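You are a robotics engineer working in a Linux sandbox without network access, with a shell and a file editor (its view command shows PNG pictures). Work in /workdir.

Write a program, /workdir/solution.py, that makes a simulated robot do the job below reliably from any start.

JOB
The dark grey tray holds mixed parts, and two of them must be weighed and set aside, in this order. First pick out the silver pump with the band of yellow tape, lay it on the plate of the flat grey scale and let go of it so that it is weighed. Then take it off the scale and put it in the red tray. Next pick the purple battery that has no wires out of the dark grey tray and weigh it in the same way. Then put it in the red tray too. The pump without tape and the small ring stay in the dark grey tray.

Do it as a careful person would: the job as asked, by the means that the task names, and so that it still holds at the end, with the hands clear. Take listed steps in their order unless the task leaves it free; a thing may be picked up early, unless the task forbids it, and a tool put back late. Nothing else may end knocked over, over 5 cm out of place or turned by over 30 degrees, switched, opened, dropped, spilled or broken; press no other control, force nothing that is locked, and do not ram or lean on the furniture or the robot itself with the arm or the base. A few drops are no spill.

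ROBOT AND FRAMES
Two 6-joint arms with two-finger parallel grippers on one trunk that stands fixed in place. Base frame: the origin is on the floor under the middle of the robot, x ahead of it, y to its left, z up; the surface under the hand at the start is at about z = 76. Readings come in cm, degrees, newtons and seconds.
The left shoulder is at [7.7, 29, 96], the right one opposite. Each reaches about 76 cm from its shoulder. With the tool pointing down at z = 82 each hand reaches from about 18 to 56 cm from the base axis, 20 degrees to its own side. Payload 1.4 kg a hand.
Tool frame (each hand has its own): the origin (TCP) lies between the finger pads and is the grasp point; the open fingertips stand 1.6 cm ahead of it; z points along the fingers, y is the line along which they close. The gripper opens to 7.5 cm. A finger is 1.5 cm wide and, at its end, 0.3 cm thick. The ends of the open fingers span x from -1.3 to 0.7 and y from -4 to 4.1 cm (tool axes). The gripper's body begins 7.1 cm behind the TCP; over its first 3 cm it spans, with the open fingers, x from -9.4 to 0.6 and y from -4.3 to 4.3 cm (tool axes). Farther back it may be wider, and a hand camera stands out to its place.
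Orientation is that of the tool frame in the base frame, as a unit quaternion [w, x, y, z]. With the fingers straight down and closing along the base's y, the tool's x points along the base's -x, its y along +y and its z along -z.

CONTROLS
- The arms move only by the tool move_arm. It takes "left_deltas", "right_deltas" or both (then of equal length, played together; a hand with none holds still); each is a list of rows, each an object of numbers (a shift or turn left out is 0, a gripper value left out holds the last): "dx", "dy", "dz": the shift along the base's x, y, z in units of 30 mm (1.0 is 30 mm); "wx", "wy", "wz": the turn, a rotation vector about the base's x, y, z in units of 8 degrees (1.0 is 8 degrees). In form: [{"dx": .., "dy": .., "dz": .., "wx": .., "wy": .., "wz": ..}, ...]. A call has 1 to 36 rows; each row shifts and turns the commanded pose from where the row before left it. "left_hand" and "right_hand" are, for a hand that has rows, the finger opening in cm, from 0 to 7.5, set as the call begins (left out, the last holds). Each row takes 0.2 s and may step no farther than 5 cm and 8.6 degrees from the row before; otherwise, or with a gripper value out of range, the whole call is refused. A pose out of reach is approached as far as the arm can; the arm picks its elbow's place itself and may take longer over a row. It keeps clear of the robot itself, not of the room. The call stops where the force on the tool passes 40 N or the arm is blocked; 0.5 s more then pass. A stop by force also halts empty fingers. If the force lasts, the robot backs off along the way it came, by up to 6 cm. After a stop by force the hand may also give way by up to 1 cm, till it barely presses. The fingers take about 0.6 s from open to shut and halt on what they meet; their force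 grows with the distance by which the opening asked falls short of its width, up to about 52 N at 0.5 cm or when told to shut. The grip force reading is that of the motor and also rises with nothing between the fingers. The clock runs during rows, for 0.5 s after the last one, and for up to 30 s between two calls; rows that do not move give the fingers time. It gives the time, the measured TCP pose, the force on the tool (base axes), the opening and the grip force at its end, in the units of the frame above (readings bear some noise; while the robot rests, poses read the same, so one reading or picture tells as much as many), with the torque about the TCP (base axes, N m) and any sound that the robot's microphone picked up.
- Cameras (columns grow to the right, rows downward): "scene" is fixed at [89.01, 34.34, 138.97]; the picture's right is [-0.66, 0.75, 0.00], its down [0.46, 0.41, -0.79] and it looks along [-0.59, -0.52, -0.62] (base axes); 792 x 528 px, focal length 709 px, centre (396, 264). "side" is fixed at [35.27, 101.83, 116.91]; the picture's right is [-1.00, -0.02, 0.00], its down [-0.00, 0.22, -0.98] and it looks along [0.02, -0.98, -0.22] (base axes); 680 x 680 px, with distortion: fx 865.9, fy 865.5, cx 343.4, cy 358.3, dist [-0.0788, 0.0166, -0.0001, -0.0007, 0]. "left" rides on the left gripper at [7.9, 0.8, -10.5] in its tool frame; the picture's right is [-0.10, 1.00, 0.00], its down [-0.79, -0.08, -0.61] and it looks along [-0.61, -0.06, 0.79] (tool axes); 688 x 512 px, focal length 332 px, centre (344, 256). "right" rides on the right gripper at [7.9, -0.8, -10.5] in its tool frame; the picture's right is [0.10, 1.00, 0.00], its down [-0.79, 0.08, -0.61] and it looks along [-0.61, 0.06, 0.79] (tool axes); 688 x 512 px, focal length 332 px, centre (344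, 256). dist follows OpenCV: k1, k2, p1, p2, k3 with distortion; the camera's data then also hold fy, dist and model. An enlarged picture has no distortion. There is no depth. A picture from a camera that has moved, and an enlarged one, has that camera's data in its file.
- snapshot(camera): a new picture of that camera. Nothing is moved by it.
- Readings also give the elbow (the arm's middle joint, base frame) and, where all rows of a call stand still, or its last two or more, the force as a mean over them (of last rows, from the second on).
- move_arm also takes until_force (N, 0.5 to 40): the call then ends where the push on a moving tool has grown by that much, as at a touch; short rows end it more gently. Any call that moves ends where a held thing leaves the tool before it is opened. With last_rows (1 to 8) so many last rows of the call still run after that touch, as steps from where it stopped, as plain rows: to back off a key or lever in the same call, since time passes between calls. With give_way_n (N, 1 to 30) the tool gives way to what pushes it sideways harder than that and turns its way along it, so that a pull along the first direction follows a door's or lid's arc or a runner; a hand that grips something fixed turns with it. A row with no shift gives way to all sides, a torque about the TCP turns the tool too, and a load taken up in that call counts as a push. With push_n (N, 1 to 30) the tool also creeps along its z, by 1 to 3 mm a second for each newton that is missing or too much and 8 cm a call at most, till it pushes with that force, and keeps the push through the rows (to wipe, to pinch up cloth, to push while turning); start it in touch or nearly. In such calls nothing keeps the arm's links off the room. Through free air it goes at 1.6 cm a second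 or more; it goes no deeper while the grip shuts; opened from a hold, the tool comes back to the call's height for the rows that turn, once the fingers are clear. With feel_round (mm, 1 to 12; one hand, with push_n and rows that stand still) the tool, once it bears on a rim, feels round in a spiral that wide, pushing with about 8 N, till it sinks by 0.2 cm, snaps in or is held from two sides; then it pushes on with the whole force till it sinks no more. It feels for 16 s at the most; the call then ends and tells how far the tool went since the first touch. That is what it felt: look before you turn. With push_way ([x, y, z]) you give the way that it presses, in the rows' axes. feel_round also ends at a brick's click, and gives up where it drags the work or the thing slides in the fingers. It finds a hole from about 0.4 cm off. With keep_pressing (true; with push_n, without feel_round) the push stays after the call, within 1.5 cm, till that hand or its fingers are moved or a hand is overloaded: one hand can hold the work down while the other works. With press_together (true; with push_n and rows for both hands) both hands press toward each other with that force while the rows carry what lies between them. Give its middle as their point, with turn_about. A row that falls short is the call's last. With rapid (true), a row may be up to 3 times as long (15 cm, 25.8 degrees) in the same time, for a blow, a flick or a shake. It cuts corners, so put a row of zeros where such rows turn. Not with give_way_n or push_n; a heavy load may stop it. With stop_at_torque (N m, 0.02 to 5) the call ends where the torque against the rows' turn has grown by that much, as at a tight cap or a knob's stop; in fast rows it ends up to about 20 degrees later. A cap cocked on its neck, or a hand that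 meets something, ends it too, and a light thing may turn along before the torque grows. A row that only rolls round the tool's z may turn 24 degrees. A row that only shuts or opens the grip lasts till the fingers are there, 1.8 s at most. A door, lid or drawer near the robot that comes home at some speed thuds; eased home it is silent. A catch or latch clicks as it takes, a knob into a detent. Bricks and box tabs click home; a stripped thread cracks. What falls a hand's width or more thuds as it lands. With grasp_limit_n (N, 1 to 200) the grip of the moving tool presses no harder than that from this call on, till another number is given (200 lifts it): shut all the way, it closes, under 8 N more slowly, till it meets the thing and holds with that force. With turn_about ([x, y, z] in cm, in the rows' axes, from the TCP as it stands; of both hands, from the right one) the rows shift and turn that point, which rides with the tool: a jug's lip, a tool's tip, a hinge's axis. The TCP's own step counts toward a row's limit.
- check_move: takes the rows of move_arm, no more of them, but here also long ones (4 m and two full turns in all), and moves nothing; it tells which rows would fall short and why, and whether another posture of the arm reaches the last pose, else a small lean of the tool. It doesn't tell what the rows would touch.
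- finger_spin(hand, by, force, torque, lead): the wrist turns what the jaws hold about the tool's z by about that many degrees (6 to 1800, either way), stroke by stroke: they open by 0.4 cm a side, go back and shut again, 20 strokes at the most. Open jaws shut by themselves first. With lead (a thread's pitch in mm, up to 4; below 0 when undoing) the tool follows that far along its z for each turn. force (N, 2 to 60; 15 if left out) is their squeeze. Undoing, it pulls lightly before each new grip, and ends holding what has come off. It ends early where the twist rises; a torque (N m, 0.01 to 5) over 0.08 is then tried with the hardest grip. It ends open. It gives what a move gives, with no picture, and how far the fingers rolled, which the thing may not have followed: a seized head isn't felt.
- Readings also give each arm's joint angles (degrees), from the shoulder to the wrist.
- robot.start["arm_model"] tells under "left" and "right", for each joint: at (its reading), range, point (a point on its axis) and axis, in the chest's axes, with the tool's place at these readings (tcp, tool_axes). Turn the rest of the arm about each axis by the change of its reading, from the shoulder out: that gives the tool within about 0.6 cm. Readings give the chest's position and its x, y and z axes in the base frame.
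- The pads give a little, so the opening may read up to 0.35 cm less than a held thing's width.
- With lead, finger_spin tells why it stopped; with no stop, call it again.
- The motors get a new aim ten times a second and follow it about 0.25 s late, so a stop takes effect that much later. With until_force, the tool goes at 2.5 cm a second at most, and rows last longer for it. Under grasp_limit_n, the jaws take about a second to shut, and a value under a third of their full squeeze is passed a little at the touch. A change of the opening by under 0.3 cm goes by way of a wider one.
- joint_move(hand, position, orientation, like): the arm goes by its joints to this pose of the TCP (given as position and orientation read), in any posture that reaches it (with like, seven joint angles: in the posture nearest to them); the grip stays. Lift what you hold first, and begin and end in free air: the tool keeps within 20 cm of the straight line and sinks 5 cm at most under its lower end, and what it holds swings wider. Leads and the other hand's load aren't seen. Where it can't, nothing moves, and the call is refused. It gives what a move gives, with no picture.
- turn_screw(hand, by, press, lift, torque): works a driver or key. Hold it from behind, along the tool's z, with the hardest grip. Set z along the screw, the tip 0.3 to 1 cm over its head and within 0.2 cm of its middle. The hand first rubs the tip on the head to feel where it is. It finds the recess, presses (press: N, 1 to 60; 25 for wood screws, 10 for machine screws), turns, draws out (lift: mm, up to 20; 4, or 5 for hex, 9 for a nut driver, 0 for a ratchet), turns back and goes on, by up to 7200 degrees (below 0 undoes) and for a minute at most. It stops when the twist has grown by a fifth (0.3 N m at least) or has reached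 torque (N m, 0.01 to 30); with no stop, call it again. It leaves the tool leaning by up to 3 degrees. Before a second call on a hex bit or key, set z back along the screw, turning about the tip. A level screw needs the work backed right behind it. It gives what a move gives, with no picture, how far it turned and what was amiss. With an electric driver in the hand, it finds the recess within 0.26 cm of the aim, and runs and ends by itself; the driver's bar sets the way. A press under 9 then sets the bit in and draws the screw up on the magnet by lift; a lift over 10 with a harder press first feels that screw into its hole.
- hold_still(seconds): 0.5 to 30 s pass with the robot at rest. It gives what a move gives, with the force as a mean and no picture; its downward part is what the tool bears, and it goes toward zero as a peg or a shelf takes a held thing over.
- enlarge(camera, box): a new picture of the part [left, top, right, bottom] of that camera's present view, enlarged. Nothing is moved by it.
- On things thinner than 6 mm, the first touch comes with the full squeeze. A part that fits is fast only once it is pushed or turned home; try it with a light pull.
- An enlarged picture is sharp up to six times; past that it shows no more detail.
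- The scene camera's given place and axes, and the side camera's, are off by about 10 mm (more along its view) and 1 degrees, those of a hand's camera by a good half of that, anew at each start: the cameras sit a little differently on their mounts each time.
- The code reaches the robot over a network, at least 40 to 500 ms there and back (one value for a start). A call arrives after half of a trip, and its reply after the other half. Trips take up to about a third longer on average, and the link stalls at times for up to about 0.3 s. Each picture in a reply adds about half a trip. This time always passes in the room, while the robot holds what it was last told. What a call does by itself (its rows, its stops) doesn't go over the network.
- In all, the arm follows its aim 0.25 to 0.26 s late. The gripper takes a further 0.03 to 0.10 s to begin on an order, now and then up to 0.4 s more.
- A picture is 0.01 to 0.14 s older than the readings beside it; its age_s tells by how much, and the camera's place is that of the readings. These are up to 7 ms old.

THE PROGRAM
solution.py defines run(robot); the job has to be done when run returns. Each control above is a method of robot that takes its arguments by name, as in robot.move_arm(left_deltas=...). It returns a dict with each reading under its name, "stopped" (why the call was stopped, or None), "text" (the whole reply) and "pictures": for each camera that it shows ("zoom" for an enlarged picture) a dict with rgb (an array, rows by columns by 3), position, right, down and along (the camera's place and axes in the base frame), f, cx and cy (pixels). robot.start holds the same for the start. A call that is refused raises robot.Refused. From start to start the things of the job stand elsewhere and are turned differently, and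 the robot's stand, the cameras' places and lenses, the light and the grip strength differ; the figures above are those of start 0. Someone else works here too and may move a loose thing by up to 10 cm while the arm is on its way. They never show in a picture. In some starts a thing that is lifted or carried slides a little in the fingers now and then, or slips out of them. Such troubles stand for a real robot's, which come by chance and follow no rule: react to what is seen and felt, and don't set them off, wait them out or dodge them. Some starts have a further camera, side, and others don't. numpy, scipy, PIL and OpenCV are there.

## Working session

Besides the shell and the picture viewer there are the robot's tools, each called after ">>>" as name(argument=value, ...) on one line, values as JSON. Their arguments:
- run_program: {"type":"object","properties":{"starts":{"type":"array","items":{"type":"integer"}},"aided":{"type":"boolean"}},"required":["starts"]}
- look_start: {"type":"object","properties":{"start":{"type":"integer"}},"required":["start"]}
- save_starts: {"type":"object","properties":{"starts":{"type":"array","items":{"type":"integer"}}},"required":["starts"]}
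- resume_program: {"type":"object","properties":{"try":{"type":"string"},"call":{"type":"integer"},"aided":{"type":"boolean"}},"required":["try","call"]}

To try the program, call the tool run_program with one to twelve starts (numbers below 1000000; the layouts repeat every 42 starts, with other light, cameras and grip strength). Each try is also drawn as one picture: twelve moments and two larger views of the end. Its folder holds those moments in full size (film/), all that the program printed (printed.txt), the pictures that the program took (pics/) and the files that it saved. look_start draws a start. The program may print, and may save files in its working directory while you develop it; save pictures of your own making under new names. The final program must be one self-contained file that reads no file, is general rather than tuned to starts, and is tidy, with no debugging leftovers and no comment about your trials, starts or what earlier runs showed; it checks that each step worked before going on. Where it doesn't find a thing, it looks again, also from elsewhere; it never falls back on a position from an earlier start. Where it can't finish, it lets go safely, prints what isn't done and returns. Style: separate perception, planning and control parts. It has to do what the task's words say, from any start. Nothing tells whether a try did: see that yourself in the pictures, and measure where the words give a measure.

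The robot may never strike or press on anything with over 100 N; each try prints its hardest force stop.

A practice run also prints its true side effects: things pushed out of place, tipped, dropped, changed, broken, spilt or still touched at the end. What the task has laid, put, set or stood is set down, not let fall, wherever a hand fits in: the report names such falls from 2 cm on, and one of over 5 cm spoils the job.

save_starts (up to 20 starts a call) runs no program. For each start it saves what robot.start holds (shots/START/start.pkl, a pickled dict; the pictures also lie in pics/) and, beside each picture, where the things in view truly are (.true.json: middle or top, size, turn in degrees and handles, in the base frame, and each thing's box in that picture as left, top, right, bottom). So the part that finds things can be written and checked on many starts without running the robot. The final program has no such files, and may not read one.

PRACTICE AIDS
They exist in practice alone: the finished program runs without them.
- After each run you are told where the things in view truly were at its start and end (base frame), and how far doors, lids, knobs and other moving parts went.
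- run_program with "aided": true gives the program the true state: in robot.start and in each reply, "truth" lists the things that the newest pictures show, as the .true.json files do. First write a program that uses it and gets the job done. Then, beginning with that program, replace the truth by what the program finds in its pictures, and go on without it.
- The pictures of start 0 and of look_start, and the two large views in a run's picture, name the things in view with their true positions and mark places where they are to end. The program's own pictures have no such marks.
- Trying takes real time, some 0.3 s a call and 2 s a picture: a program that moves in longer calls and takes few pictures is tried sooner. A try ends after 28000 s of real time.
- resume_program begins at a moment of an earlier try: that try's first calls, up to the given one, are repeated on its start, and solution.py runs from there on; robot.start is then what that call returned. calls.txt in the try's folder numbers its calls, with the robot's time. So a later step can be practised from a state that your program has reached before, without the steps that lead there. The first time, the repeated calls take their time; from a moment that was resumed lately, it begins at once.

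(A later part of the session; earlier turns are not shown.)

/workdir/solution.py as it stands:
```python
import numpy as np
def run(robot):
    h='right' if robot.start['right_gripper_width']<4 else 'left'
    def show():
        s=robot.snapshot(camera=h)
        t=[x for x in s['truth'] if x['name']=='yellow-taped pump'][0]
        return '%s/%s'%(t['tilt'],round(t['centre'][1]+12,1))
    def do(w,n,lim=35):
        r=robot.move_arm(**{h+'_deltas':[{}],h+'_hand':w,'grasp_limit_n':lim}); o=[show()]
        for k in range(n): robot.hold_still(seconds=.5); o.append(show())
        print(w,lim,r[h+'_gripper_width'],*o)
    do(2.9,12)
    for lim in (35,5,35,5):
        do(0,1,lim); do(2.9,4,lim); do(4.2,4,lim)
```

View /tmp/a.png

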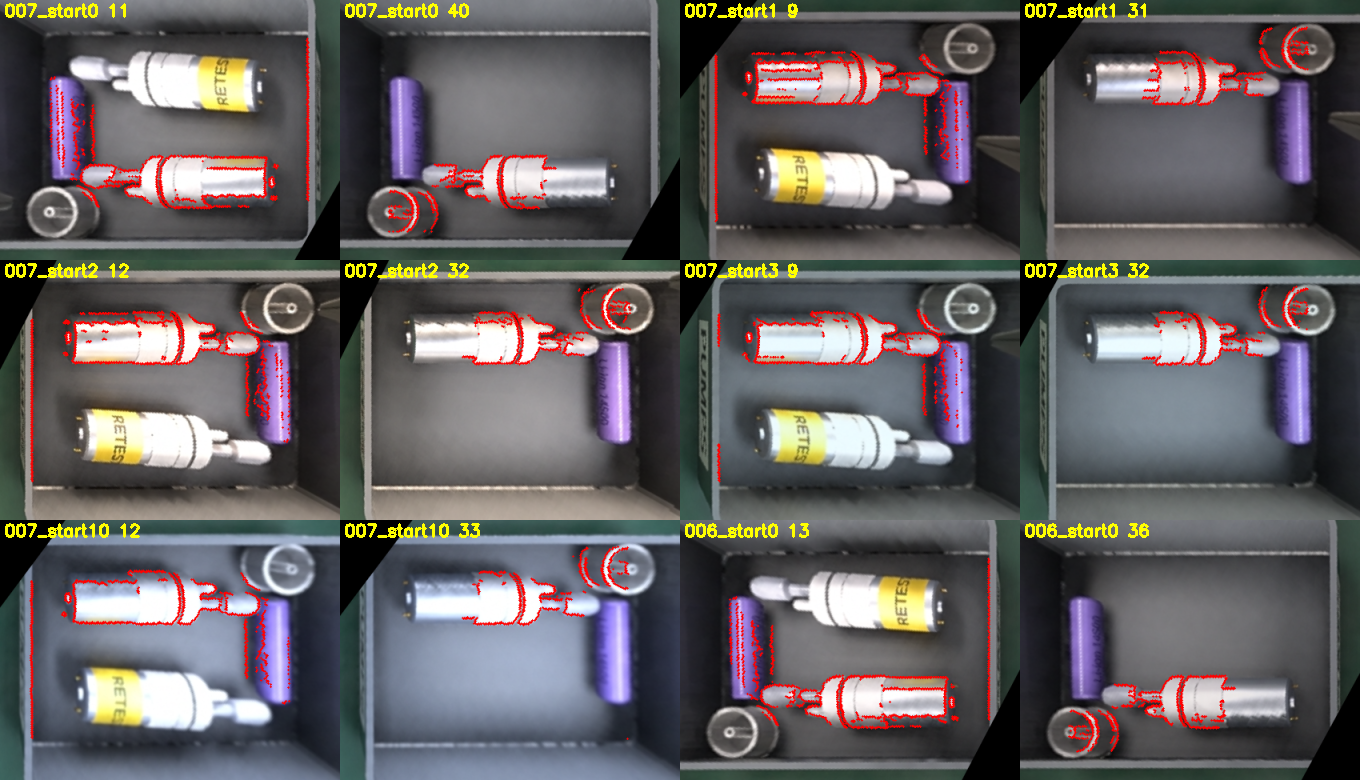

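```bash
cd /workdir; ls; ls src dev runs; wc -l src/*; cat dev/build.py; cat src/10_geometry.py src/20_shapes.py
```

```text
dev
pics
runs
shots
solution.py
src
start0
dev:
base0.py
build.py
cl.py
cm.py
common.py
fing.log
fing.py
fr.py
ov.py
p0.py
p1.py
rp.py
sol.py
t1.py
t2.py
t3.py
t4.py
t5.py

runs:
003_start0
004_start0
004_start13
004_start17
004_start7
005_start14
005_start2
006_start0
006_start2
007_start0
007_start1
007_start10
007_start2
007_start3
007_start7
008_start10
009_start10

src:
10_geometry.py
20_shapes.py
30_perception.py
40_planning.py
50_control.py
devlog.py
  124 src/10_geometry.py
  167 src/20_shapes.py
  414 src/30_perception.py
  239 src/40_planning.py
  352 src/50_control.py
   99 src/devlog.py
 1395 total
import glob,sys
src=''.join(open(f).read() for f in sorted(glob.glob('/workdir/src/[0-9]*.py')))
open('/workdir/dev/sol.py','w').write(src)
if len(sys.argv)>1:
    open('/workdir/solution.py','w').write(src+(open('/workdir/src/devlog.py').read() if sys.argv[1]=='dev' else ''))
"""Weighs the taped pump and then the bare battery, and sets each aside in the red tray.

Perception fits known shapes to the edges and colours in the hand cameras' pictures. Each fit also tells
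how far the hand truly is from where its motors say. Planning chooses the hand, the grasp and the spot to
lay the part on, by reach and clearance. Control moves in short, checked steps and starts a step anew
when a part has been moved or has slipped. Lengths are in cm and angles in degrees.
"""
from collections import namedtuple
from functools import cached_property

import cv2
import numpy as np
from numpy.linalg import inv, norm
from scipy.spatial import cKDTree
from scipy.spatial.transform import Rotation

# ======================================================================================================
# Geometry
# ======================================================================================================

UP = np.array([0.0, 0.0, 1.0])


def turn(vector):
    """Rotation matrix (or a stack of them) for a rotation vector."""
    vector = np.asarray(vector, float)
    return Rotation.from_rotvec(vector.reshape(-1, 3), degrees=True).as_matrix().reshape(vector.shape + (3,))


def turn_vector(matrix):
    return Rotation.from_matrix(matrix.reshape(-1, 3, 3)).as_rotvec(degrees=True).reshape(matrix.shape[:-1])


def unit(vector):
    return vector / np.maximum(norm(vector, axis=-1, keepdims=True), 1e-9)


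def ramp(value, low, high):
    return np.clip((value - low) / (high - low), 0, 1)


def grid(*axes):
    """All combinations of the given values, one to a row."""
    return np.stack(np.meshgrid(*axes, indexing='ij'), -1).reshape(-1, len(axes)).astype(float)


def pose(rotation=np.eye(3), position=(0, 0, 0)):
    """Homogeneous transform (or a stack of them)."""
    rotation, position = np.asarray(rotation, float), np.asarray(position, float)
    result = np.zeros(np.broadcast_shapes(rotation.shape[:-2], position.shape[:-1]) + (4, 4))
    result[..., :3, :3], result[..., :3, 3], result[..., 3, 3] = rotation, position, 1
    return result


def spin(axis, angle):
    """Transform that turns about axis 0, 1 or 2."""
    return pose(turn(np.multiply.outer(angle, np.eye(3)[axis])))


def flat_pose(x, y, z, yaw):
    return pose(position=np.stack(np.broadcast_arrays(x, y, z), -1)) @ spin(2, yaw)


def levelled(transform, z):
    """The pose at height z with the same heading, but neither pitch nor roll."""
    return flat_pose(*transform[:2, 3], z, np.degrees(np.arctan2(transform[1, 0], transform[0, 0])))


def shifted(transform, shift):
    return pose(position=shift) @ transform


def corrected(transform, error):
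    """The transform shifted by error[:3] and turned about its own origin by error[3:], in base axes."""
    return pose(turn(error[..., 3:]) @ transform[..., :3, :3], transform[..., :3, 3] + error[..., :3])


def difference(target, start):
    """The shift and the turn that take one pose to another, as `corrected` uses them."""
    rotation = target[..., :3, :3] @ np.swapaxes(start[..., :3, :3], -1, -2)
    return np.concatenate([target[..., :3, 3] - start[..., :3, 3], turn_vector(rotation)], -1)


def apart(one, other):
    """Distance and angle between two poses."""
    change = difference(one, other)
    return norm(change[:3]), norm(change[3:])


def apply(transform, points):
    return points @ np.swapaxes(transform[..., :3, :3], -1, -2) + transform[..., None, :3, 3]


def trace(corners, step):
    """An outline: evenly spaced points along a polyline, each followed by its direction."""
    corners = np.asarray(corners, float)
    run = np.r_[0, np.cumsum(norm(np.diff(corners, axis=0), axis=1))]
    count = max(2, int(run[-1] / step))
    at = (np.arange(count) + 0.5) * run[-1] / count
    piece = np.searchsorted(run, at) - 1
    along = unit(corners[piece + 1] - corners[piece])
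    return np.c_[corners[piece] + along * (at - run[piece])[:, None], along]


def rounded_box(half, radius, z, step=0.5, grow=0.0):
    """Counterclockwise outline of a level rectangle with round corners."""
    corners = [[sx * (half[0] - radius) + (radius + grow) * np.cos(angle),
                sy * (half[1] - radius) + (radius + grow) * np.sin(angle), z]
               for k, (sx, sy) in enumerate([(1, 1), (-1, 1), (-1, -1), (1, -1)])
               for angle in np.radians(90 * k + np.linspace(0, 90, 7))]
    return trace(corners + corners[:1], step)


def facing(outline, eye):
    """How squarely the wall under each point of a counterclockwise outline faces the eye."""
    return (unit(eye - outline[:, :3]) * np.cross(outline[:, 3:], UP)).sum(1)


def signed_distance(*beyond):
    """Signed distance to a solid, from how far a point lies beyond its faces in square directions."""
    beyond = np.stack(np.broadcast_arrays(*beyond))
    return np.sqrt((np.maximum(beyond, 0) ** 2).sum(0)) + np.minimum(beyond.max(0), 0)


# ======================================================================================================
# Shapes of the things and of the gripper
# ======================================================================================================

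BENCH_Z = 76.0
FINGERTIP = 1.6
CAMERA_IN_TOOL = np.array([[7.9, 0.0, -10.5]])
CAMERA_RADIUS = 2.0
WIDE_OPEN = 7.5
# Sections of a finger: z, the x of its back and front edges, and its thickness (tool frame).
FINGER = np.array([(1.6, -0.8, 0.6, 0.3), (-1.2, -3.0, 0.65, 0.72), (-4.9, -6.0, 0.65, 2.35)])


class Bench:
    """The work surface. Like the trays and the scale, it can hold a part."""
    name, floor = 'bench', 0.0
    place = pose(position=[0, 0, BENCH_Z])


class Tray:
    """An open box. Its frame lies in the middle of its foot, with x along its length."""
    half, radius, wall, height, floor = np.array([7.5, 5.75]), 0.8, 0.3, 4.0, 0.3
    viewing_distance = 24.0

    def __init__(self, name, colour):
        self.name, self.colour, self.place = name, colour, None
        self.ground = 'green' if colour == 'grey' else 'not red'
        self.body = 'not green' if colour == 'grey' else 'red'

    def ring(self, grow, z=height, step=0.5):
        return rounded_box(self.half, self.radius, z, step, grow)

    def outline(self, eye):
        foot = self.ring(0, 0, 0.8)
        return np.vstack([self.ring(0), self.ring(-self.wall), foot[facing(foot, eye) > 0.12]])

    def probes(self, eye):
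        """Points on both sides of the silhouette, with the colours they should have."""
        outside = self.ring(0.17, step=0.8)
        return [(self.ring(-0.15, step=0.8)[:, :3], self.body), (outside[facing(outside, eye) < 0, :3], self.ground)]

    def signature(self, eye):
        """Points well inside and well outside, with the colours they should have."""
        outside = self.ring(1.2, step=2.5)
        return [(grid(np.linspace(-6, 6, 5), np.linspace(-4.4, 4.4, 4), [self.height]), self.colour),
                (outside[facing(outside, eye) < 0, :3], self.ground)]

    def distance(self, points, from_inside):
        beyond = np.abs(points[..., :2]) - self.half
        if from_inside:
            return signed_distance(-beyond.max(-1) - self.wall, points[..., 2] - self.height)
        return signed_distance(beyond[..., 0], beyond[..., 1], points[..., 2] - self.height)

    def bears(self, part):
        """Whether the part lies inside, below the rim."""
        axis = apply(part.local, part.axis_points())
        return (np.abs(axis[:, :2]) < self.half).all() and axis[:, 2].max() < self.height


class Scale:
    """A flat plate. Its frame lies in the middle of its foot, with x pointing away from the display."""
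    name, half, radius, height, floor = 'scale', np.array([10.98, 8.47]), 1.8, 1.8, 1.8
    plate_middle, plate_half = np.array([1.8, 0.0]), np.array([7.0, 7.3])
    button = np.array([-8.6, -5.5, 2.0])
    viewing_distance = 30.0

    def __init__(self):
        self.place = None

    def ring(self, grow, step=0.5):
        return rounded_box(self.half, self.radius, self.height - 0.1, step, grow)

    def outline(self, eye):
        return self.ring(0)

    def probes(self, eye):
        return [(self.ring(-0.25, 1)[:, :3], 'not green'), (self.ring(0.25, 1)[:, :3], 'not pale')]

    def signature(self, eye):
        return [(grid(np.linspace(-9, 9, 5), np.linspace(-7, 7, 4), [self.height]), 'pale'),
                (self.ring(1.5, 3)[:, :3], 'not pale')]

    def distance(self, points, from_inside):
        beyond = np.abs(points[..., :2]) - self.half
        return signed_distance(beyond[..., 0], beyond[..., 1], points[..., 2] - self.height)

    def bears(self, part):
        """Whether the part lies wholly on the plate."""
        return (np.abs(apply(part.local, part.axis_points())[:, :2] - self.plate_middle) < self.plate_half - 0.5).all()


class Part:
    """A cylinder with a coloured stretch, and perhaps a nozzle. Its frame lies in the cylinder's middle,
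    with x along its axis. Its place is kept relative to whatever it lies in or on."""

    def __init__(self, name, colour, radius, half, coloured, seams=(), nozzle=0.0):
        self.name, self.colour, self.radius, self.half = name, colour, radius, half
        self.coloured, self.seams, self.nozzle = coloured, seams, nozzle
        self.holder = self.local = None

    @property
    def place(self):
        return self.holder.place @ self.local

    def skin(self, xs, angles, grow=0.0):
        """Surface points; angle 0 is the side towards z."""
        x, angle = grid(xs, np.radians(angles)).T
        return np.c_[x, (self.radius + grow) * np.sin(angle), (self.radius + grow) * np.cos(angle)]

    def outline(self):
        """The edges seen from the z side."""
        sides = [trace(self.skin([0.15 - self.half, self.half - 0.15], [angle]), 0.2) for angle in (-82, 82)]
        stations = sorted({-self.half, self.half, *self.coloured, *self.seams})
        return np.vstack(sides + [trace(self.skin([x], np.linspace(-60, 60, 9), -0.02), 0.25) for x in stations])

    def probes(self):
        """Points that should have the part's colour, and points round them that should not."""
        low, high = self.coloured
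        stretch = np.linspace(low + 0.2, high - 0.2, 7)
        around = [self.skin(stretch, [-85, 85], 0.2), self.skin([high + 0.3, high + 0.7], [-40, 0, 40])]
        if low > -self.half:
            around.append(self.skin([low - 0.3], [-40, 0, 40]))
        on = self.skin(stretch, [-55, -35, -12, 12, 35, 55])
        return [(on, self.colour), (np.vstack(around), 'not ' + self.colour)]

    def lumps(self):
        """Convex pieces that cover the part, as corner points."""
        ring = np.arange(0, 360, 45)
        pieces = [self.skin([-self.half - 0.1, self.half + 0.1], ring, 0.05)]
        return pieces + ([self.skin([self.half, self.half + self.nozzle], ring, -0.25)] if self.nozzle else [])

    def axis_points(self):
        return grid(np.linspace(0.5 * self.radius - self.half, self.half + self.nozzle - self.radius, 6), [0], [0])

    def distance(self, points):
        along = np.maximum(-self.half - points[..., 0], points[..., 0] - self.half - self.nozzle)
        return signed_distance(along, norm(points[..., 1:], axis=-1) - self.radius)


def finger_outline(opening):
    """The fingers' edges as the hand's camera sees them."""
    edges = [([(0.6, 0.25, 1.5), (0.64, 0.71, -1.22), (0.65, 1.54, -3.2)], 0.2),
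             ([(0.57, 0.08, 1.55), (0.57, 0.24, 1.55)], 0.03),
             ([(0.45, 0.02, 1.6), (-0.55, 0.02, 1.6)], 0.15),
             ([(-1.56, 0.09, 1.0), (-3.99, 0.09, -2.8)], 0.25)]
    return np.vstack([trace((np.array(corners) + [0, opening / 2, 0]) * [1, side, 1], step)
                      for corners, step in edges for side in (1, -1)])


def gripper_lumps(opening):
    """Convex pieces that cover the gripper, as corner points in the tool frame."""
    sections = [grid([back, front], [0, thick], [z]) for z, back, front, thick in FINGER]
    pieces = [np.vstack(sections[:2]), np.vstack(sections[1:]), grid([0.7, -9.4], [0, 2.6], [-4.9, -7.1])]
    half = max(4.4, opening / 2 + 2.6)
    return ([(piece + [0, opening / 2, 0]) * [1, side, 1] for piece in pieces for side in (1, -1)]
            + [grid([0.7, -9.4], [-half, half], [-5.6, -9])])


def finger_skin(side):
    """Points on the outer face of a finger whose inner face lies at y = 0."""
    points = []
    for z in (1.6, 0.8, 0, -0.8, -1.6, -2.2, -2.9, -3.8, -4.9):
        back, front, thick = [np.interp(-z, -FINGER[:, 0], FINGER[:, k]) for k in (1, 2, 3)]
        points += [(x, side * thick, z) for x in np.linspace(back, front, 4)]
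    return np.array(points + [(-9.4, side * 2.4, -4.9)])
```

```bash
cd /workdir; cat src/30_perception.py
```

```text
# ======================================================================================================
# Perception
# ======================================================================================================

View = namedtuple('View', 'picture placing outline probes')
Fit = namedtuple('Fit', 'change support tint shown score')


class Picture:
    """A hand camera's picture, with its edges and colours."""
    DIRECTIONS = 12

    def __init__(self, shot):
        self.smooth = cv2.GaussianBlur(shot['rgb'].astype(np.float32), (0, 0), 0.8)
        self.height, self.width = self.smooth.shape[:2]
        self.focal, self.centre = shot['f'], np.array([shot['cx'], shot['cy']]) - 0.5
        self.reported = pose(np.column_stack([shot['right'], shot['down'], shot['along']]), shot['position'])
        self.hidden = np.zeros((self.height, self.width), bool)
        level = 16 * np.sqrt(self.smooth + 8)
        self.gx = cv2.Sobel(level, cv2.CV_32F, 1, 0, scale=1 / 8)
        self.gy = cv2.Sobel(level, cv2.CV_32F, 0, 1, scale=1 / 8)
        xx, yy, xy = (self.gx ** 2).mean(2), (self.gy ** 2).mean(2), (self.gx * self.gy).mean(2)
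        self.contrast, self.angle = np.sqrt(xx + yy), np.arctan2(2 * xy, xx - yy) / 2
        self.faint = max(1.5, 2 * float(np.median(self.contrast)))
        dx, dy = [(16 * self.contrast * part(self.angle)).astype(np.int16) for part in (np.cos, np.sin)]
        self.edges = cv2.Canny(dx, dy, 16 * self.faint, 32 * self.faint, L2gradient=True) > 0

    def masked(self, hidden):
        """The same picture with more pixels left out."""
        other = object.__new__(Picture)
        other.__dict__ = {**self.__dict__, 'hidden': self.hidden | hidden}
        other.__dict__.pop('edge_distance', None)
        return other

    @cached_property
    def edge_distance(self):
        """For each direction, the distance from every pixel to the nearest edge of that direction."""
        maps = np.empty((self.DIRECTIONS, self.height, self.width), np.float32)
        rows, columns = np.nonzero(self.edges & ~self.hidden)
        for k in range(self.DIRECTIONS):
            alike = np.cos(2 * (self.angle[rows, columns] - k * np.pi / self.DIRECTIONS)) > np.cos(np.radians(32))
            blank = np.ones((self.height, self.width), np.uint8)
            blank[rows[alike], columns[alike]] = 0
            maps[k] = np.minimum(cv2.distanceTransform(blank, cv2.DIST_L2, 3), 999)
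        return maps

    @cached_property
    def colours(self):
        """For each colour that matters, how surely each pixel has it (0 to 1)."""
        r, g, b = cv2.split(self.smooth)
        total = r + g + b + 30
        green = ramp((g - r) / total, 0.02, 0.08) * ramp((g - b) / total, -0.06, -0.02)
        grey = (1 - green) * (1 - ramp((np.maximum(r, b) - np.minimum(r, b)) / total, 0.1, 0.16))
        maps = {'green': green, 'grey': grey, 'pale': grey * ramp(total / 3, 70, 110),
                'red': ramp((r - np.maximum(g, b)) / total, 0.1, 0.18)}
        maps['yellow'] = ramp((np.minimum(r, g) - b) / (r + 30), 0.2, 0.36) * ((g > 0.62 * r) & (r > 0.88 * g))
        maps['purple'] = ramp((b - g) / (b + 30), 0.07, 0.15) * ((r > g) & (b > 0.85 * r))
        return maps | {'not ' + name: 1 - image for name, image in maps.items()}

    def pixels(self, points):
        """Pixel places of points given in the camera's frame."""
        return self.centre + self.focal * points[..., :2] / np.maximum(points[..., 2:], 0.5)

    def on_level(self, camera, pixels, z):
        """The points at height z that these pixels show."""
        rays = np.c_[(pixels - self.centre) / self.focal, np.ones(len(pixels))] @ camera[:3, :3].T
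        return camera[:3, 3] + rays * (z - camera[2, 3]) / np.minimum(rays[:, 2:], -1e-3)

    def index(self, pixels):
        """Row, column and visibility of pixel places."""
        column = np.clip(pixels[..., 0] + 0.5, 0, self.width - 1).astype(int)
        row = np.clip(pixels[..., 1] + 0.5, 0, self.height - 1).astype(int)
        inside = (column > 1) & (column < self.width - 2) & (row > 1) & (row < self.height - 2)
        return row, column, inside & ~self.hidden[row, column]

    def cover(self, placing, lumps, margin):
        """Mask of the pixels that these convex pieces take up."""
        mask = np.zeros((self.height, self.width), np.uint8)
        for lump in lumps:
            pixels = np.clip(self.pixels(apply(placing, lump)), -4000, 4000)
            cv2.fillConvexPoly(mask, cv2.convexHull(np.rint(pixels).astype(np.int32)), 1)
        return cv2.dilate(mask, np.ones((2 * margin + 1,) * 2, np.uint8)) > 0

    def draw(self, placing, outline):
        """Pixel places and edge normals of an outline that `placing` puts into the camera's frame."""
        here = self.pixels(apply(placing, outline[:, :3]))
        ahead = self.pixels(apply(placing, outline[:, :3] + 0.05 * outline[:, 3:])) - here
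        return here, unit(ahead[..., ::-1] * [1, -1])

    def nearness(self, placing, outline, reach):
        """For each outline point, how near an edge of its direction lies (0 to 1), and whether it is in view."""
        here, normal = self.draw(placing, outline)
        row, column, seen = self.index(here)
        k = np.rint(np.arctan2(normal[..., 1], normal[..., 0]) * self.DIRECTIONS / np.pi).astype(int)
        near = 1 / (1 + (self.edge_distance[k % self.DIRECTIONS, row, column] / reach) ** 2)
        return np.where(seen, near, 0.4), seen

    def tint(self, placing, probes, unseen=0.5):
        """How well the probes' points have their colours (0 to 1)."""
        shares = [np.zeros(placing.shape[:-2])] if not probes else []
        for points, image in probes:
            row, column, seen = self.index(self.pixels(apply(placing, points)))
            weight = np.where(seen, 1, unseen)
            shares.append((weight * np.where(seen, image[row, column], 0.5)).sum(-1) / (weight.sum(-1) + 0.01))
        return np.mean(shares, 0)

    def edge_offsets(self, here, normal, reach):
        """Signed distance along each normal to the likeliest edge, and that edge's weight."""
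        steps = np.arange(-2 * reach - 1, 2 * reach + 1.01, 0.5)
        probe = np.clip(here[:, None] + steps[:, None] * normal[:, None], -9, 9999).astype(np.float32)
        gx, gy = [cv2.remap(g, probe[..., 0], probe[..., 1], cv2.INTER_CUBIC) for g in (self.gx, self.gy)]
        nx, ny = normal[:, 0, None, None], normal[:, 1, None, None]
        across = np.sqrt(((gx * nx + gy * ny) ** 2).mean(2))
        along = np.sqrt(((gy * nx - gx * ny) ** 2).mean(2))
        before, middle, after = across[:, :-2], across[:, 1:-1], across[:, 2:]
        peak = (middle > before) & (middle >= after) & (middle > self.faint) & (middle > 2 * along[:, 1:-1])
        place = steps[1:-1] + 0.25 * (after - before) / np.maximum(2 * middle - before - after, 1e-6)
        weight = peak * middle / (middle + 3 * self.faint) / (1 + (place / reach) ** 2) ** 2
        each, best = np.arange(len(here)), weight.argmax(1)
        weight = weight[each, best] * self.index(here)[2]
        return np.where(weight > 0, place[each, best], 0), weight


def agreement(views, changes, reach):
    """How well the edges and colours agree with each of the changed poses."""
    total = 0
    for picture, placing, outline, probes in views:
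        poses = placing(changes)
        total = total + picture.nearness(poses, outline, reach)[0].mean(-1) + 0.6 * picture.tint(poses, probes)
    return total / len(views)


def fit(views, spread, rounds=9, crowd=400):
    """The likeliest change of a pose, given the edges and colours in some pictures.

    In each view, placing(changes) gives the shape's poses in the camera's frame. `spread` is the size of
    change expected beforehand. An annealed random search is followed by least squares.
    """
    spread = np.asarray(spread, float)
    size, rng = len(spread), np.random.default_rng(0)

    def slopes(view, change):
        trials = change + np.vstack([np.zeros(size), 0.01 * np.diag(spread)])
        here, normal = view.picture.draw(view.placing(trials), view.outline)
        return here[0], normal[0], 100 * ((here[1:] - here[0]) * normal[0]).sum(-1).T

    def rate(changes, reach):
        return agreement(views, changes, reach) - 0.004 * ((changes / spread) ** 2).sum(-1)

    def polish(change):
        for reach in (2, 1.5, 1.2, 1, 1):
            stiffness, pull = np.eye(size), -change / spread
            for view in views:
                here, normal, slope = slopes(view, change)
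                offset, weight = view.picture.edge_offsets(here, normal, reach)
                stiffness = stiffness + 0.5 * slope.T @ (slope * weight[:, None])
                pull = pull + 0.5 * slope.T @ (offset * weight)
            change = change + spread * np.linalg.solve(stiffness, pull)
        near, seen = np.hstack([view.picture.nearness(view.placing(change), view.outline, 1.5) for view in views])
        tint = np.mean([view.picture.tint(view.placing(change), view.probes, unseen=0.01) for view in views])
        return Fit(change, (near > 0.5).sum() / max(seen.sum(), 20), tint, seen.mean(), rate(change, 1.0))

    moves = []
    for view in views:
        here, _, slope = slopes(view, np.zeros(size))
        moves.append(slope[view.picture.index(here)[2]])
    moves = np.vstack(moves)
    if len(moves) < 12:
        return Fit(np.zeros(size), 0.0, 0.0, 0.0, 0.0)
    metric = moves.T @ moves / len(moves)
    changes = spread * rng.normal(size=(3 * crowd, size)) * rng.uniform(0.3, 1.4, (3 * crowd, 1))
    for reach in np.geomspace(np.clip(0.35 * np.sqrt(np.trace(metric)), 2, 12), 1.5, rounds):
        best = changes[np.argsort(-rate(changes, reach))[:crowd // 10]]
        shake = np.linalg.cholesky(inv(metric * size / reach ** 2 + 4 * np.eye(size)))
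        steps = rng.normal(size=(crowd, size)) @ shake.T * rng.uniform(0.3, 1.8, (crowd, 1))
        changes = np.vstack([best, np.repeat(best, 10, 0) + spread * steps])
    leaders = changes[np.argsort(-rate(changes, 1.5))[:24:6]]
    return max(map(polish, leaders), key=lambda result: result.score)


def towards(places, eye):
    """The poses of a cylinder, rolled so that their z points to the eye."""
    x, position = places[..., :3, 0], places[..., :3, 3]
    y = unit(np.cross(eye - position, x))
    return pose(np.stack([x, y, np.cross(x, y)], -1), position)


def lying(change):
    """Transform for [x, y, z, yaw, pitch]."""
    return flat_pose(*np.moveaxis(change[..., :4], -1, 0)) @ spin(1, change[..., 4])


class Eye:
    """A hand's camera. It knows how it sits on the gripper, and how far the hand is off its readings."""

    def __init__(self, tool, picture):
        self.reported_mount = self.mount = inv(tool) @ picture.reported
        self.error = np.zeros(6)
        self.anchor = self.anchored_at = None

    def read_tool(self, picture):
        return picture.reported @ inv(self.reported_mount)

    def camera(self, picture):
        return corrected(self.read_tool(picture), self.error) @ self.mount

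    def calibrate(self, pictures):
        """Finds the camera's true place from the wide-open fingers in its pictures."""
        def placing(change):
            return inv(corrected(self.reported_mount, change))

        result = fit([View(picture, placing, finger_outline(WIDE_OPEN), []) for picture in pictures],
                     [0.5, 0.5, 0.5, 0.35, 0.35, 0.35])
        self.mount = corrected(self.reported_mount, result.change)
        return result.support > 0.7

    def past_gripper(self, picture, opening):
        return picture.masked(picture.cover(inv(self.mount), gripper_lumps(opening), 3))

    # ---- trays and scale ----

    def _fit_fixture(self, picture, fixture, guess, looseness):
        """Fits the hand's error together with the fixture's place."""
        tool = self.read_tool(picture)
        distance, angle = apart(tool, self.anchored_at) if self.anchor else (99, 99)
        spread = ([min(0.55, 0.12 + 0.02 * distance + 0.004 * angle)] * 3
                  + [min(2.5, 0.4 + 0.05 * distance + 0.02 * angle)] * 3 + [looseness, looseness, 3 * looseness])
        eye = (inv(guess) @ self.camera(picture))[:3, 3]

        def placing(change):
            camera = corrected(tool, self.error + change[..., :6]) @ self.mount
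            return inv(camera) @ guess @ flat_pose(change[..., 6], change[..., 7], 0, change[..., 8])

        probes = [(points, picture.colours[colour]) for points, colour in fixture.probes(eye)]
        result = fit([View(picture, placing, fixture.outline(eye), probes)], spread)
        signature = [(points, picture.colours[colour]) for points, colour in fixture.signature(eye)]
        return result._replace(tint=picture.tint(placing(result.change), signature[:1], unseen=0.01))

    def _accept(self, picture, fixture, guess, result):
        self.error = self.error + result.change[:6]
        self.anchor, self.anchored_at = fixture, self.read_tool(picture)
        fixture.place = guess @ flat_pose(result.change[6], result.change[7], 0, result.change[8])

    def track(self, picture, fixture):
        """Finds a fixture near its known place, and corrects the hand's pose by it."""
        for looseness in (0.15, 0.9) if self.anchor is fixture else (0.9,):
            result = self._fit_fixture(picture, fixture, fixture.place, looseness)
            if result.support > 0.62 and result.tint > 0.55 and result.shown > 0.2:
                self._accept(picture, fixture, fixture.place, result)
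                return True
        return False

    def detect(self, picture, fixture):
        """Finds a fixture anywhere in the picture."""
        found = [(self._fit_fixture(picture, fixture, guess, 1.2), guess) for guess in self._scan(picture, fixture)]
        found = [(result, guess) for result, guess in found
                 if result.support > 0.8 and result.tint > 0.8 and result.shown > 0.62]
        if not found:
            return False
        result, guess = max(found, key=lambda entry: entry[0].score)
        known = fixture.place
        self._accept(picture, fixture, guess, result)
        if isinstance(fixture, Scale):
            reverse = self._button_contrast(picture, fixture) < 0
        else:
            reverse = known is not None and known[:3, 0] @ fixture.place[:3, 0] < 0
        if reverse:
            fixture.place = fixture.place @ spin(2, 180)
        return True

    def _scan(self, picture, fixture):
        """A few likely places for a fixture, by a coarse sweep over the bench."""
        camera = self.camera(picture)
        middles = grid(np.arange(15, 80, 1.4), np.arange(-65, 65, 1.4), [BENCH_Z])
        middles = middles[norm(middles - camera[:3, 3], axis=1) < 75]
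        above = np.array([0, 0, 40.0])
        signature = [(points, picture.colours[colour]) for points, colour in fixture.signature(above)]
        core = [(grid([-3.5, 0, 3.5], [-3.5, 0, 3.5], [fixture.height]), signature[0][1])]
        filled = picture.tint(inv(camera) @ pose(position=middles), core, unseen=1)
        middles = middles[np.argsort(-filled)[:min(400, int((filled > 0.62).sum()))]]
        if not len(middles):
            return []
        spot, yaw = grid(np.arange(len(middles)), np.arange(0, 180, 9)).T
        places = flat_pose(*middles[spot.astype(int)].T, yaw)
        poses = inv(camera) @ places
        score = (picture.nearness(poses, fixture.ring(-0.1, step=1.2), 5)[0].mean(-1)
                 + picture.tint(poses, signature, unseen=1))
        guesses = []
        while len(guesses) < 2 and score.max() > 1.15:
            guesses.append(places[score.argmax()])
            score[norm(places[:, :3, 3] - guesses[-1][:3, 3], axis=1) < 4] = 0
        return guesses

    def _button_contrast(self, picture, scale):
        """Above 0 if the dark tare button lies at the scale's -x end; unseen, it is taken to face the robot."""
        shades = []
        for place in (scale.place, scale.place @ spin(2, 180)):
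            placing = inv(self.camera(picture)) @ place
            points = [rounded_box([size, size], 0.9 * size, 0, 0.3)[:, :3] + scale.button for size in (0.65, 1.7)]
            (row, column, seen), (ring_row, ring_column, _) = [picture.index(picture.pixels(apply(placing, each)))
                                                               for each in points]
            ratio = np.median(picture.smooth[row, column]) / (np.median(picture.smooth[ring_row, ring_column]) + 1)
            shades.append(ratio if seen.all() else 0.85)
        return shades[1] - shades[0] + 0.05 * scale.place[:2, 0] @ unit(scale.place[:2, 3])

    # ---- parts ----

    @staticmethod
    def _part_view(picture, camera, part, place):
        return View(picture, lambda change: inv(camera) @ towards(place @ lying(change), camera[:3, 3]),
                    part.outline(), [(points, picture.colours[colour]) for points, colour in part.probes()])

    @staticmethod
    def _patches(picture, part):
        """The largest patches of the part's colour: their middle pixels and their areas."""
        mask = ((picture.colours[part.colour] > 0.9) & ~picture.hidden).astype(np.uint8)
        mask = cv2.morphologyEx(mask, cv2.MORPH_CLOSE, np.ones((3, 3), np.uint8))
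        _, _, stats, middles = cv2.connectedComponentsWithStats(mask)
        return [(middles[k], stats[k, cv2.CC_STAT_AREA]) for k in 1 + np.argsort(-stats[1:, cv2.CC_STAT_AREA])[:12]]

    def _within(self, picture, holder):
        """The picture without what a tray's own walls hide."""
        if not isinstance(holder, Tray):
            return picture
        mouth = holder.ring(-holder.wall, step=0.2)[:, :3]
        return picture.masked(~picture.cover(inv(self.camera(picture)) @ holder.place, [mouth], 0))

    def track_part(self, picture, part, sure_of_height=True):
        """Finds a part near its known place."""
        picture, camera = self._within(picture, part.holder), self.camera(picture)
        level = abs(part.local[2, 0]) < 0.05 and sure_of_height
        result = fit([self._part_view(picture, camera, part, part.place)],
                     [0.4, 0.4, 0.03 if level else 0.4, 5, 0.3 if level else 3])
        if result.support < 0.4 or result.tint < 0.66 or result.shown < 0.25:
            return False
        part.local = part.local @ lying(result.change)
        if level:
            part.local[2, 3] = (part.local[2, 3] + 3 * (part.holder.floor + part.radius)) / 4
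        return True

    def detect_part(self, picture, part, holders):
        """All sightings of a part in the picture, as (holder, pose in that holder's frame, score)."""
        camera, sightings = self.camera(picture), []
        for pixel, area in self._patches(picture, part):
            holder = next(each for each in holders if self._shows(picture, pixel, each))
            height = BENCH_Z + holder.floor + part.radius
            spot = picture.on_level(camera, pixel[None], height + 0.3 * part.radius)[0]
            whole = 2 * part.radius * np.ptp(part.coloured) * (picture.focal / norm(spot - camera[:3, 3])) ** 2
            if not 0.08 * whole < area < 3 * whole or norm(spot - camera[:3, 3]) > 60 or any(
                    norm((each.place @ local)[:3, 3] - spot) < 2.6 for each, local, _ in sightings):
                continue
            inside = self._within(picture, holder)
            offsets = np.linspace(-1, 1, 7)
            dx, dy, yaw = grid(offsets, offsets, np.arange(0, 360 if part.nozzle else 180, 10)).T
            places = flat_pose(spot[0] + dx, spot[1] + dy, height, yaw) @ flat_pose(-np.mean(part.coloured), 0, 0, 0)
            score = agreement([self._part_view(inside, camera, part, places)], np.zeros(5), 3)
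            trials = []
            for spread in ([0.35, 0.35, 0.03, 6, 0.3], [0.35, 0.35, 0.03, 6, 0.3], [0.7, 0.7, 0.8, 10, 10]):
                if len(trials) < 2:
                    guess = places[score.argmax()]
                    score[np.cos(np.radians(yaw - yaw[score.argmax()])) > 0.8] = 0
                else:
                    guess = max(trials, key=lambda trial: trial[0].score)[1]
                result = fit([self._part_view(inside, camera, part, guess)], spread, rounds=6, crowd=200)
                trials.append((result._replace(score=result.score - 0.25 * (len(trials) == 2)), guess))
            result, guess = max(trials, key=lambda trial: trial[0].score)
            place = guess @ lying(result.change)
            if result.support > 0.45 and result.tint > 0.68 and result.shown > 0.4 and not (
                    holder is Bench and self._wired(picture, part, place, holders)):
                sightings.append((holder, inv(holder.place) @ place, result.score))
        return sightings

    def _shows(self, picture, pixel, holder):
        """Whether the pixel looks into this tray, or onto this scale or bench."""
        if holder is Bench:
            return True
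        spot = picture.on_level(self.camera(picture), pixel[None], BENCH_Z + max(holder.height, holder.floor + 0.8))
        return bool((np.abs(apply(inv(holder.place), spot)[0, :2]) < holder.half).all())

    def _wired(self, picture, part, place, holders):
        """Whether a red lead starts at one of the part's ends."""
        camera = self.camera(picture)
        r, g, b = cv2.split(picture.smooth)
        lead = (r - np.maximum(g, b) > 0.12 * r + 6) & ~picture.hidden
        for tray in holders:
            if isinstance(tray, Tray):
                box = np.vstack([tray.ring(0.7, z)[:, :3] for z in (0, tray.height)])
                lead &= ~picture.cover(inv(camera) @ tray.place, [box], 2)
        ends = [part.skin([side * part.half, side * (part.half + 2)], np.arange(0, 360, 45), 0.2) for side in (1, -1)]
        pixels_per_cm = picture.focal / norm(place[:3, 3] - camera[:3, 3])
        return not part.nozzle and (lead & picture.cover(inv(camera) @ place, ends, 1)).sum() > 0.04 * pixels_per_cm ** 2

    def held_part(self, picture, part, hold):
        """The tool's pose in the frame of the part that it holds, or None if the part isn't seen there."""
        place = inv(hold)
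        result = fit([self._part_view(picture, self.mount, part, place)], [0.5, 0.03, 0.25, 1, 6])
        if result.support < 0.4 or result.tint < 0.62 or result.shown < 0.2:
            return None
        return inv(place @ lying(result.change))

    def clutter(self, picture, part):
        """Points on the edges of whatever else lies round a part, in its holder's frame."""
        camera, holder = self.camera(picture), part.holder
        others = picture.edges & (picture.contrast > 5 * picture.faint) & ~self._within(picture, holder).hidden
        rows, columns = np.nonzero(others & ~picture.cover(inv(camera) @ part.place, part.lumps(), 4))
        points = picture.on_level(camera, np.c_[columns, rows], BENCH_Z + holder.floor + 1.2)
        points = apply(inv(holder.place), points[norm(points - part.place[:3, 3], axis=1) < 8])
        if isinstance(holder, Tray):
            eye = (inv(holder.place) @ camera)[:3, 3]
            feet = points + (points - eye) * 1.2 / (eye[2] - points[:, 2:])
            points = points[(np.abs(feet[:, :2]) < holder.half - holder.wall - 0.35).all(1)]
        return points[:0 if isinstance(holder, Scale) else None, :2]
```

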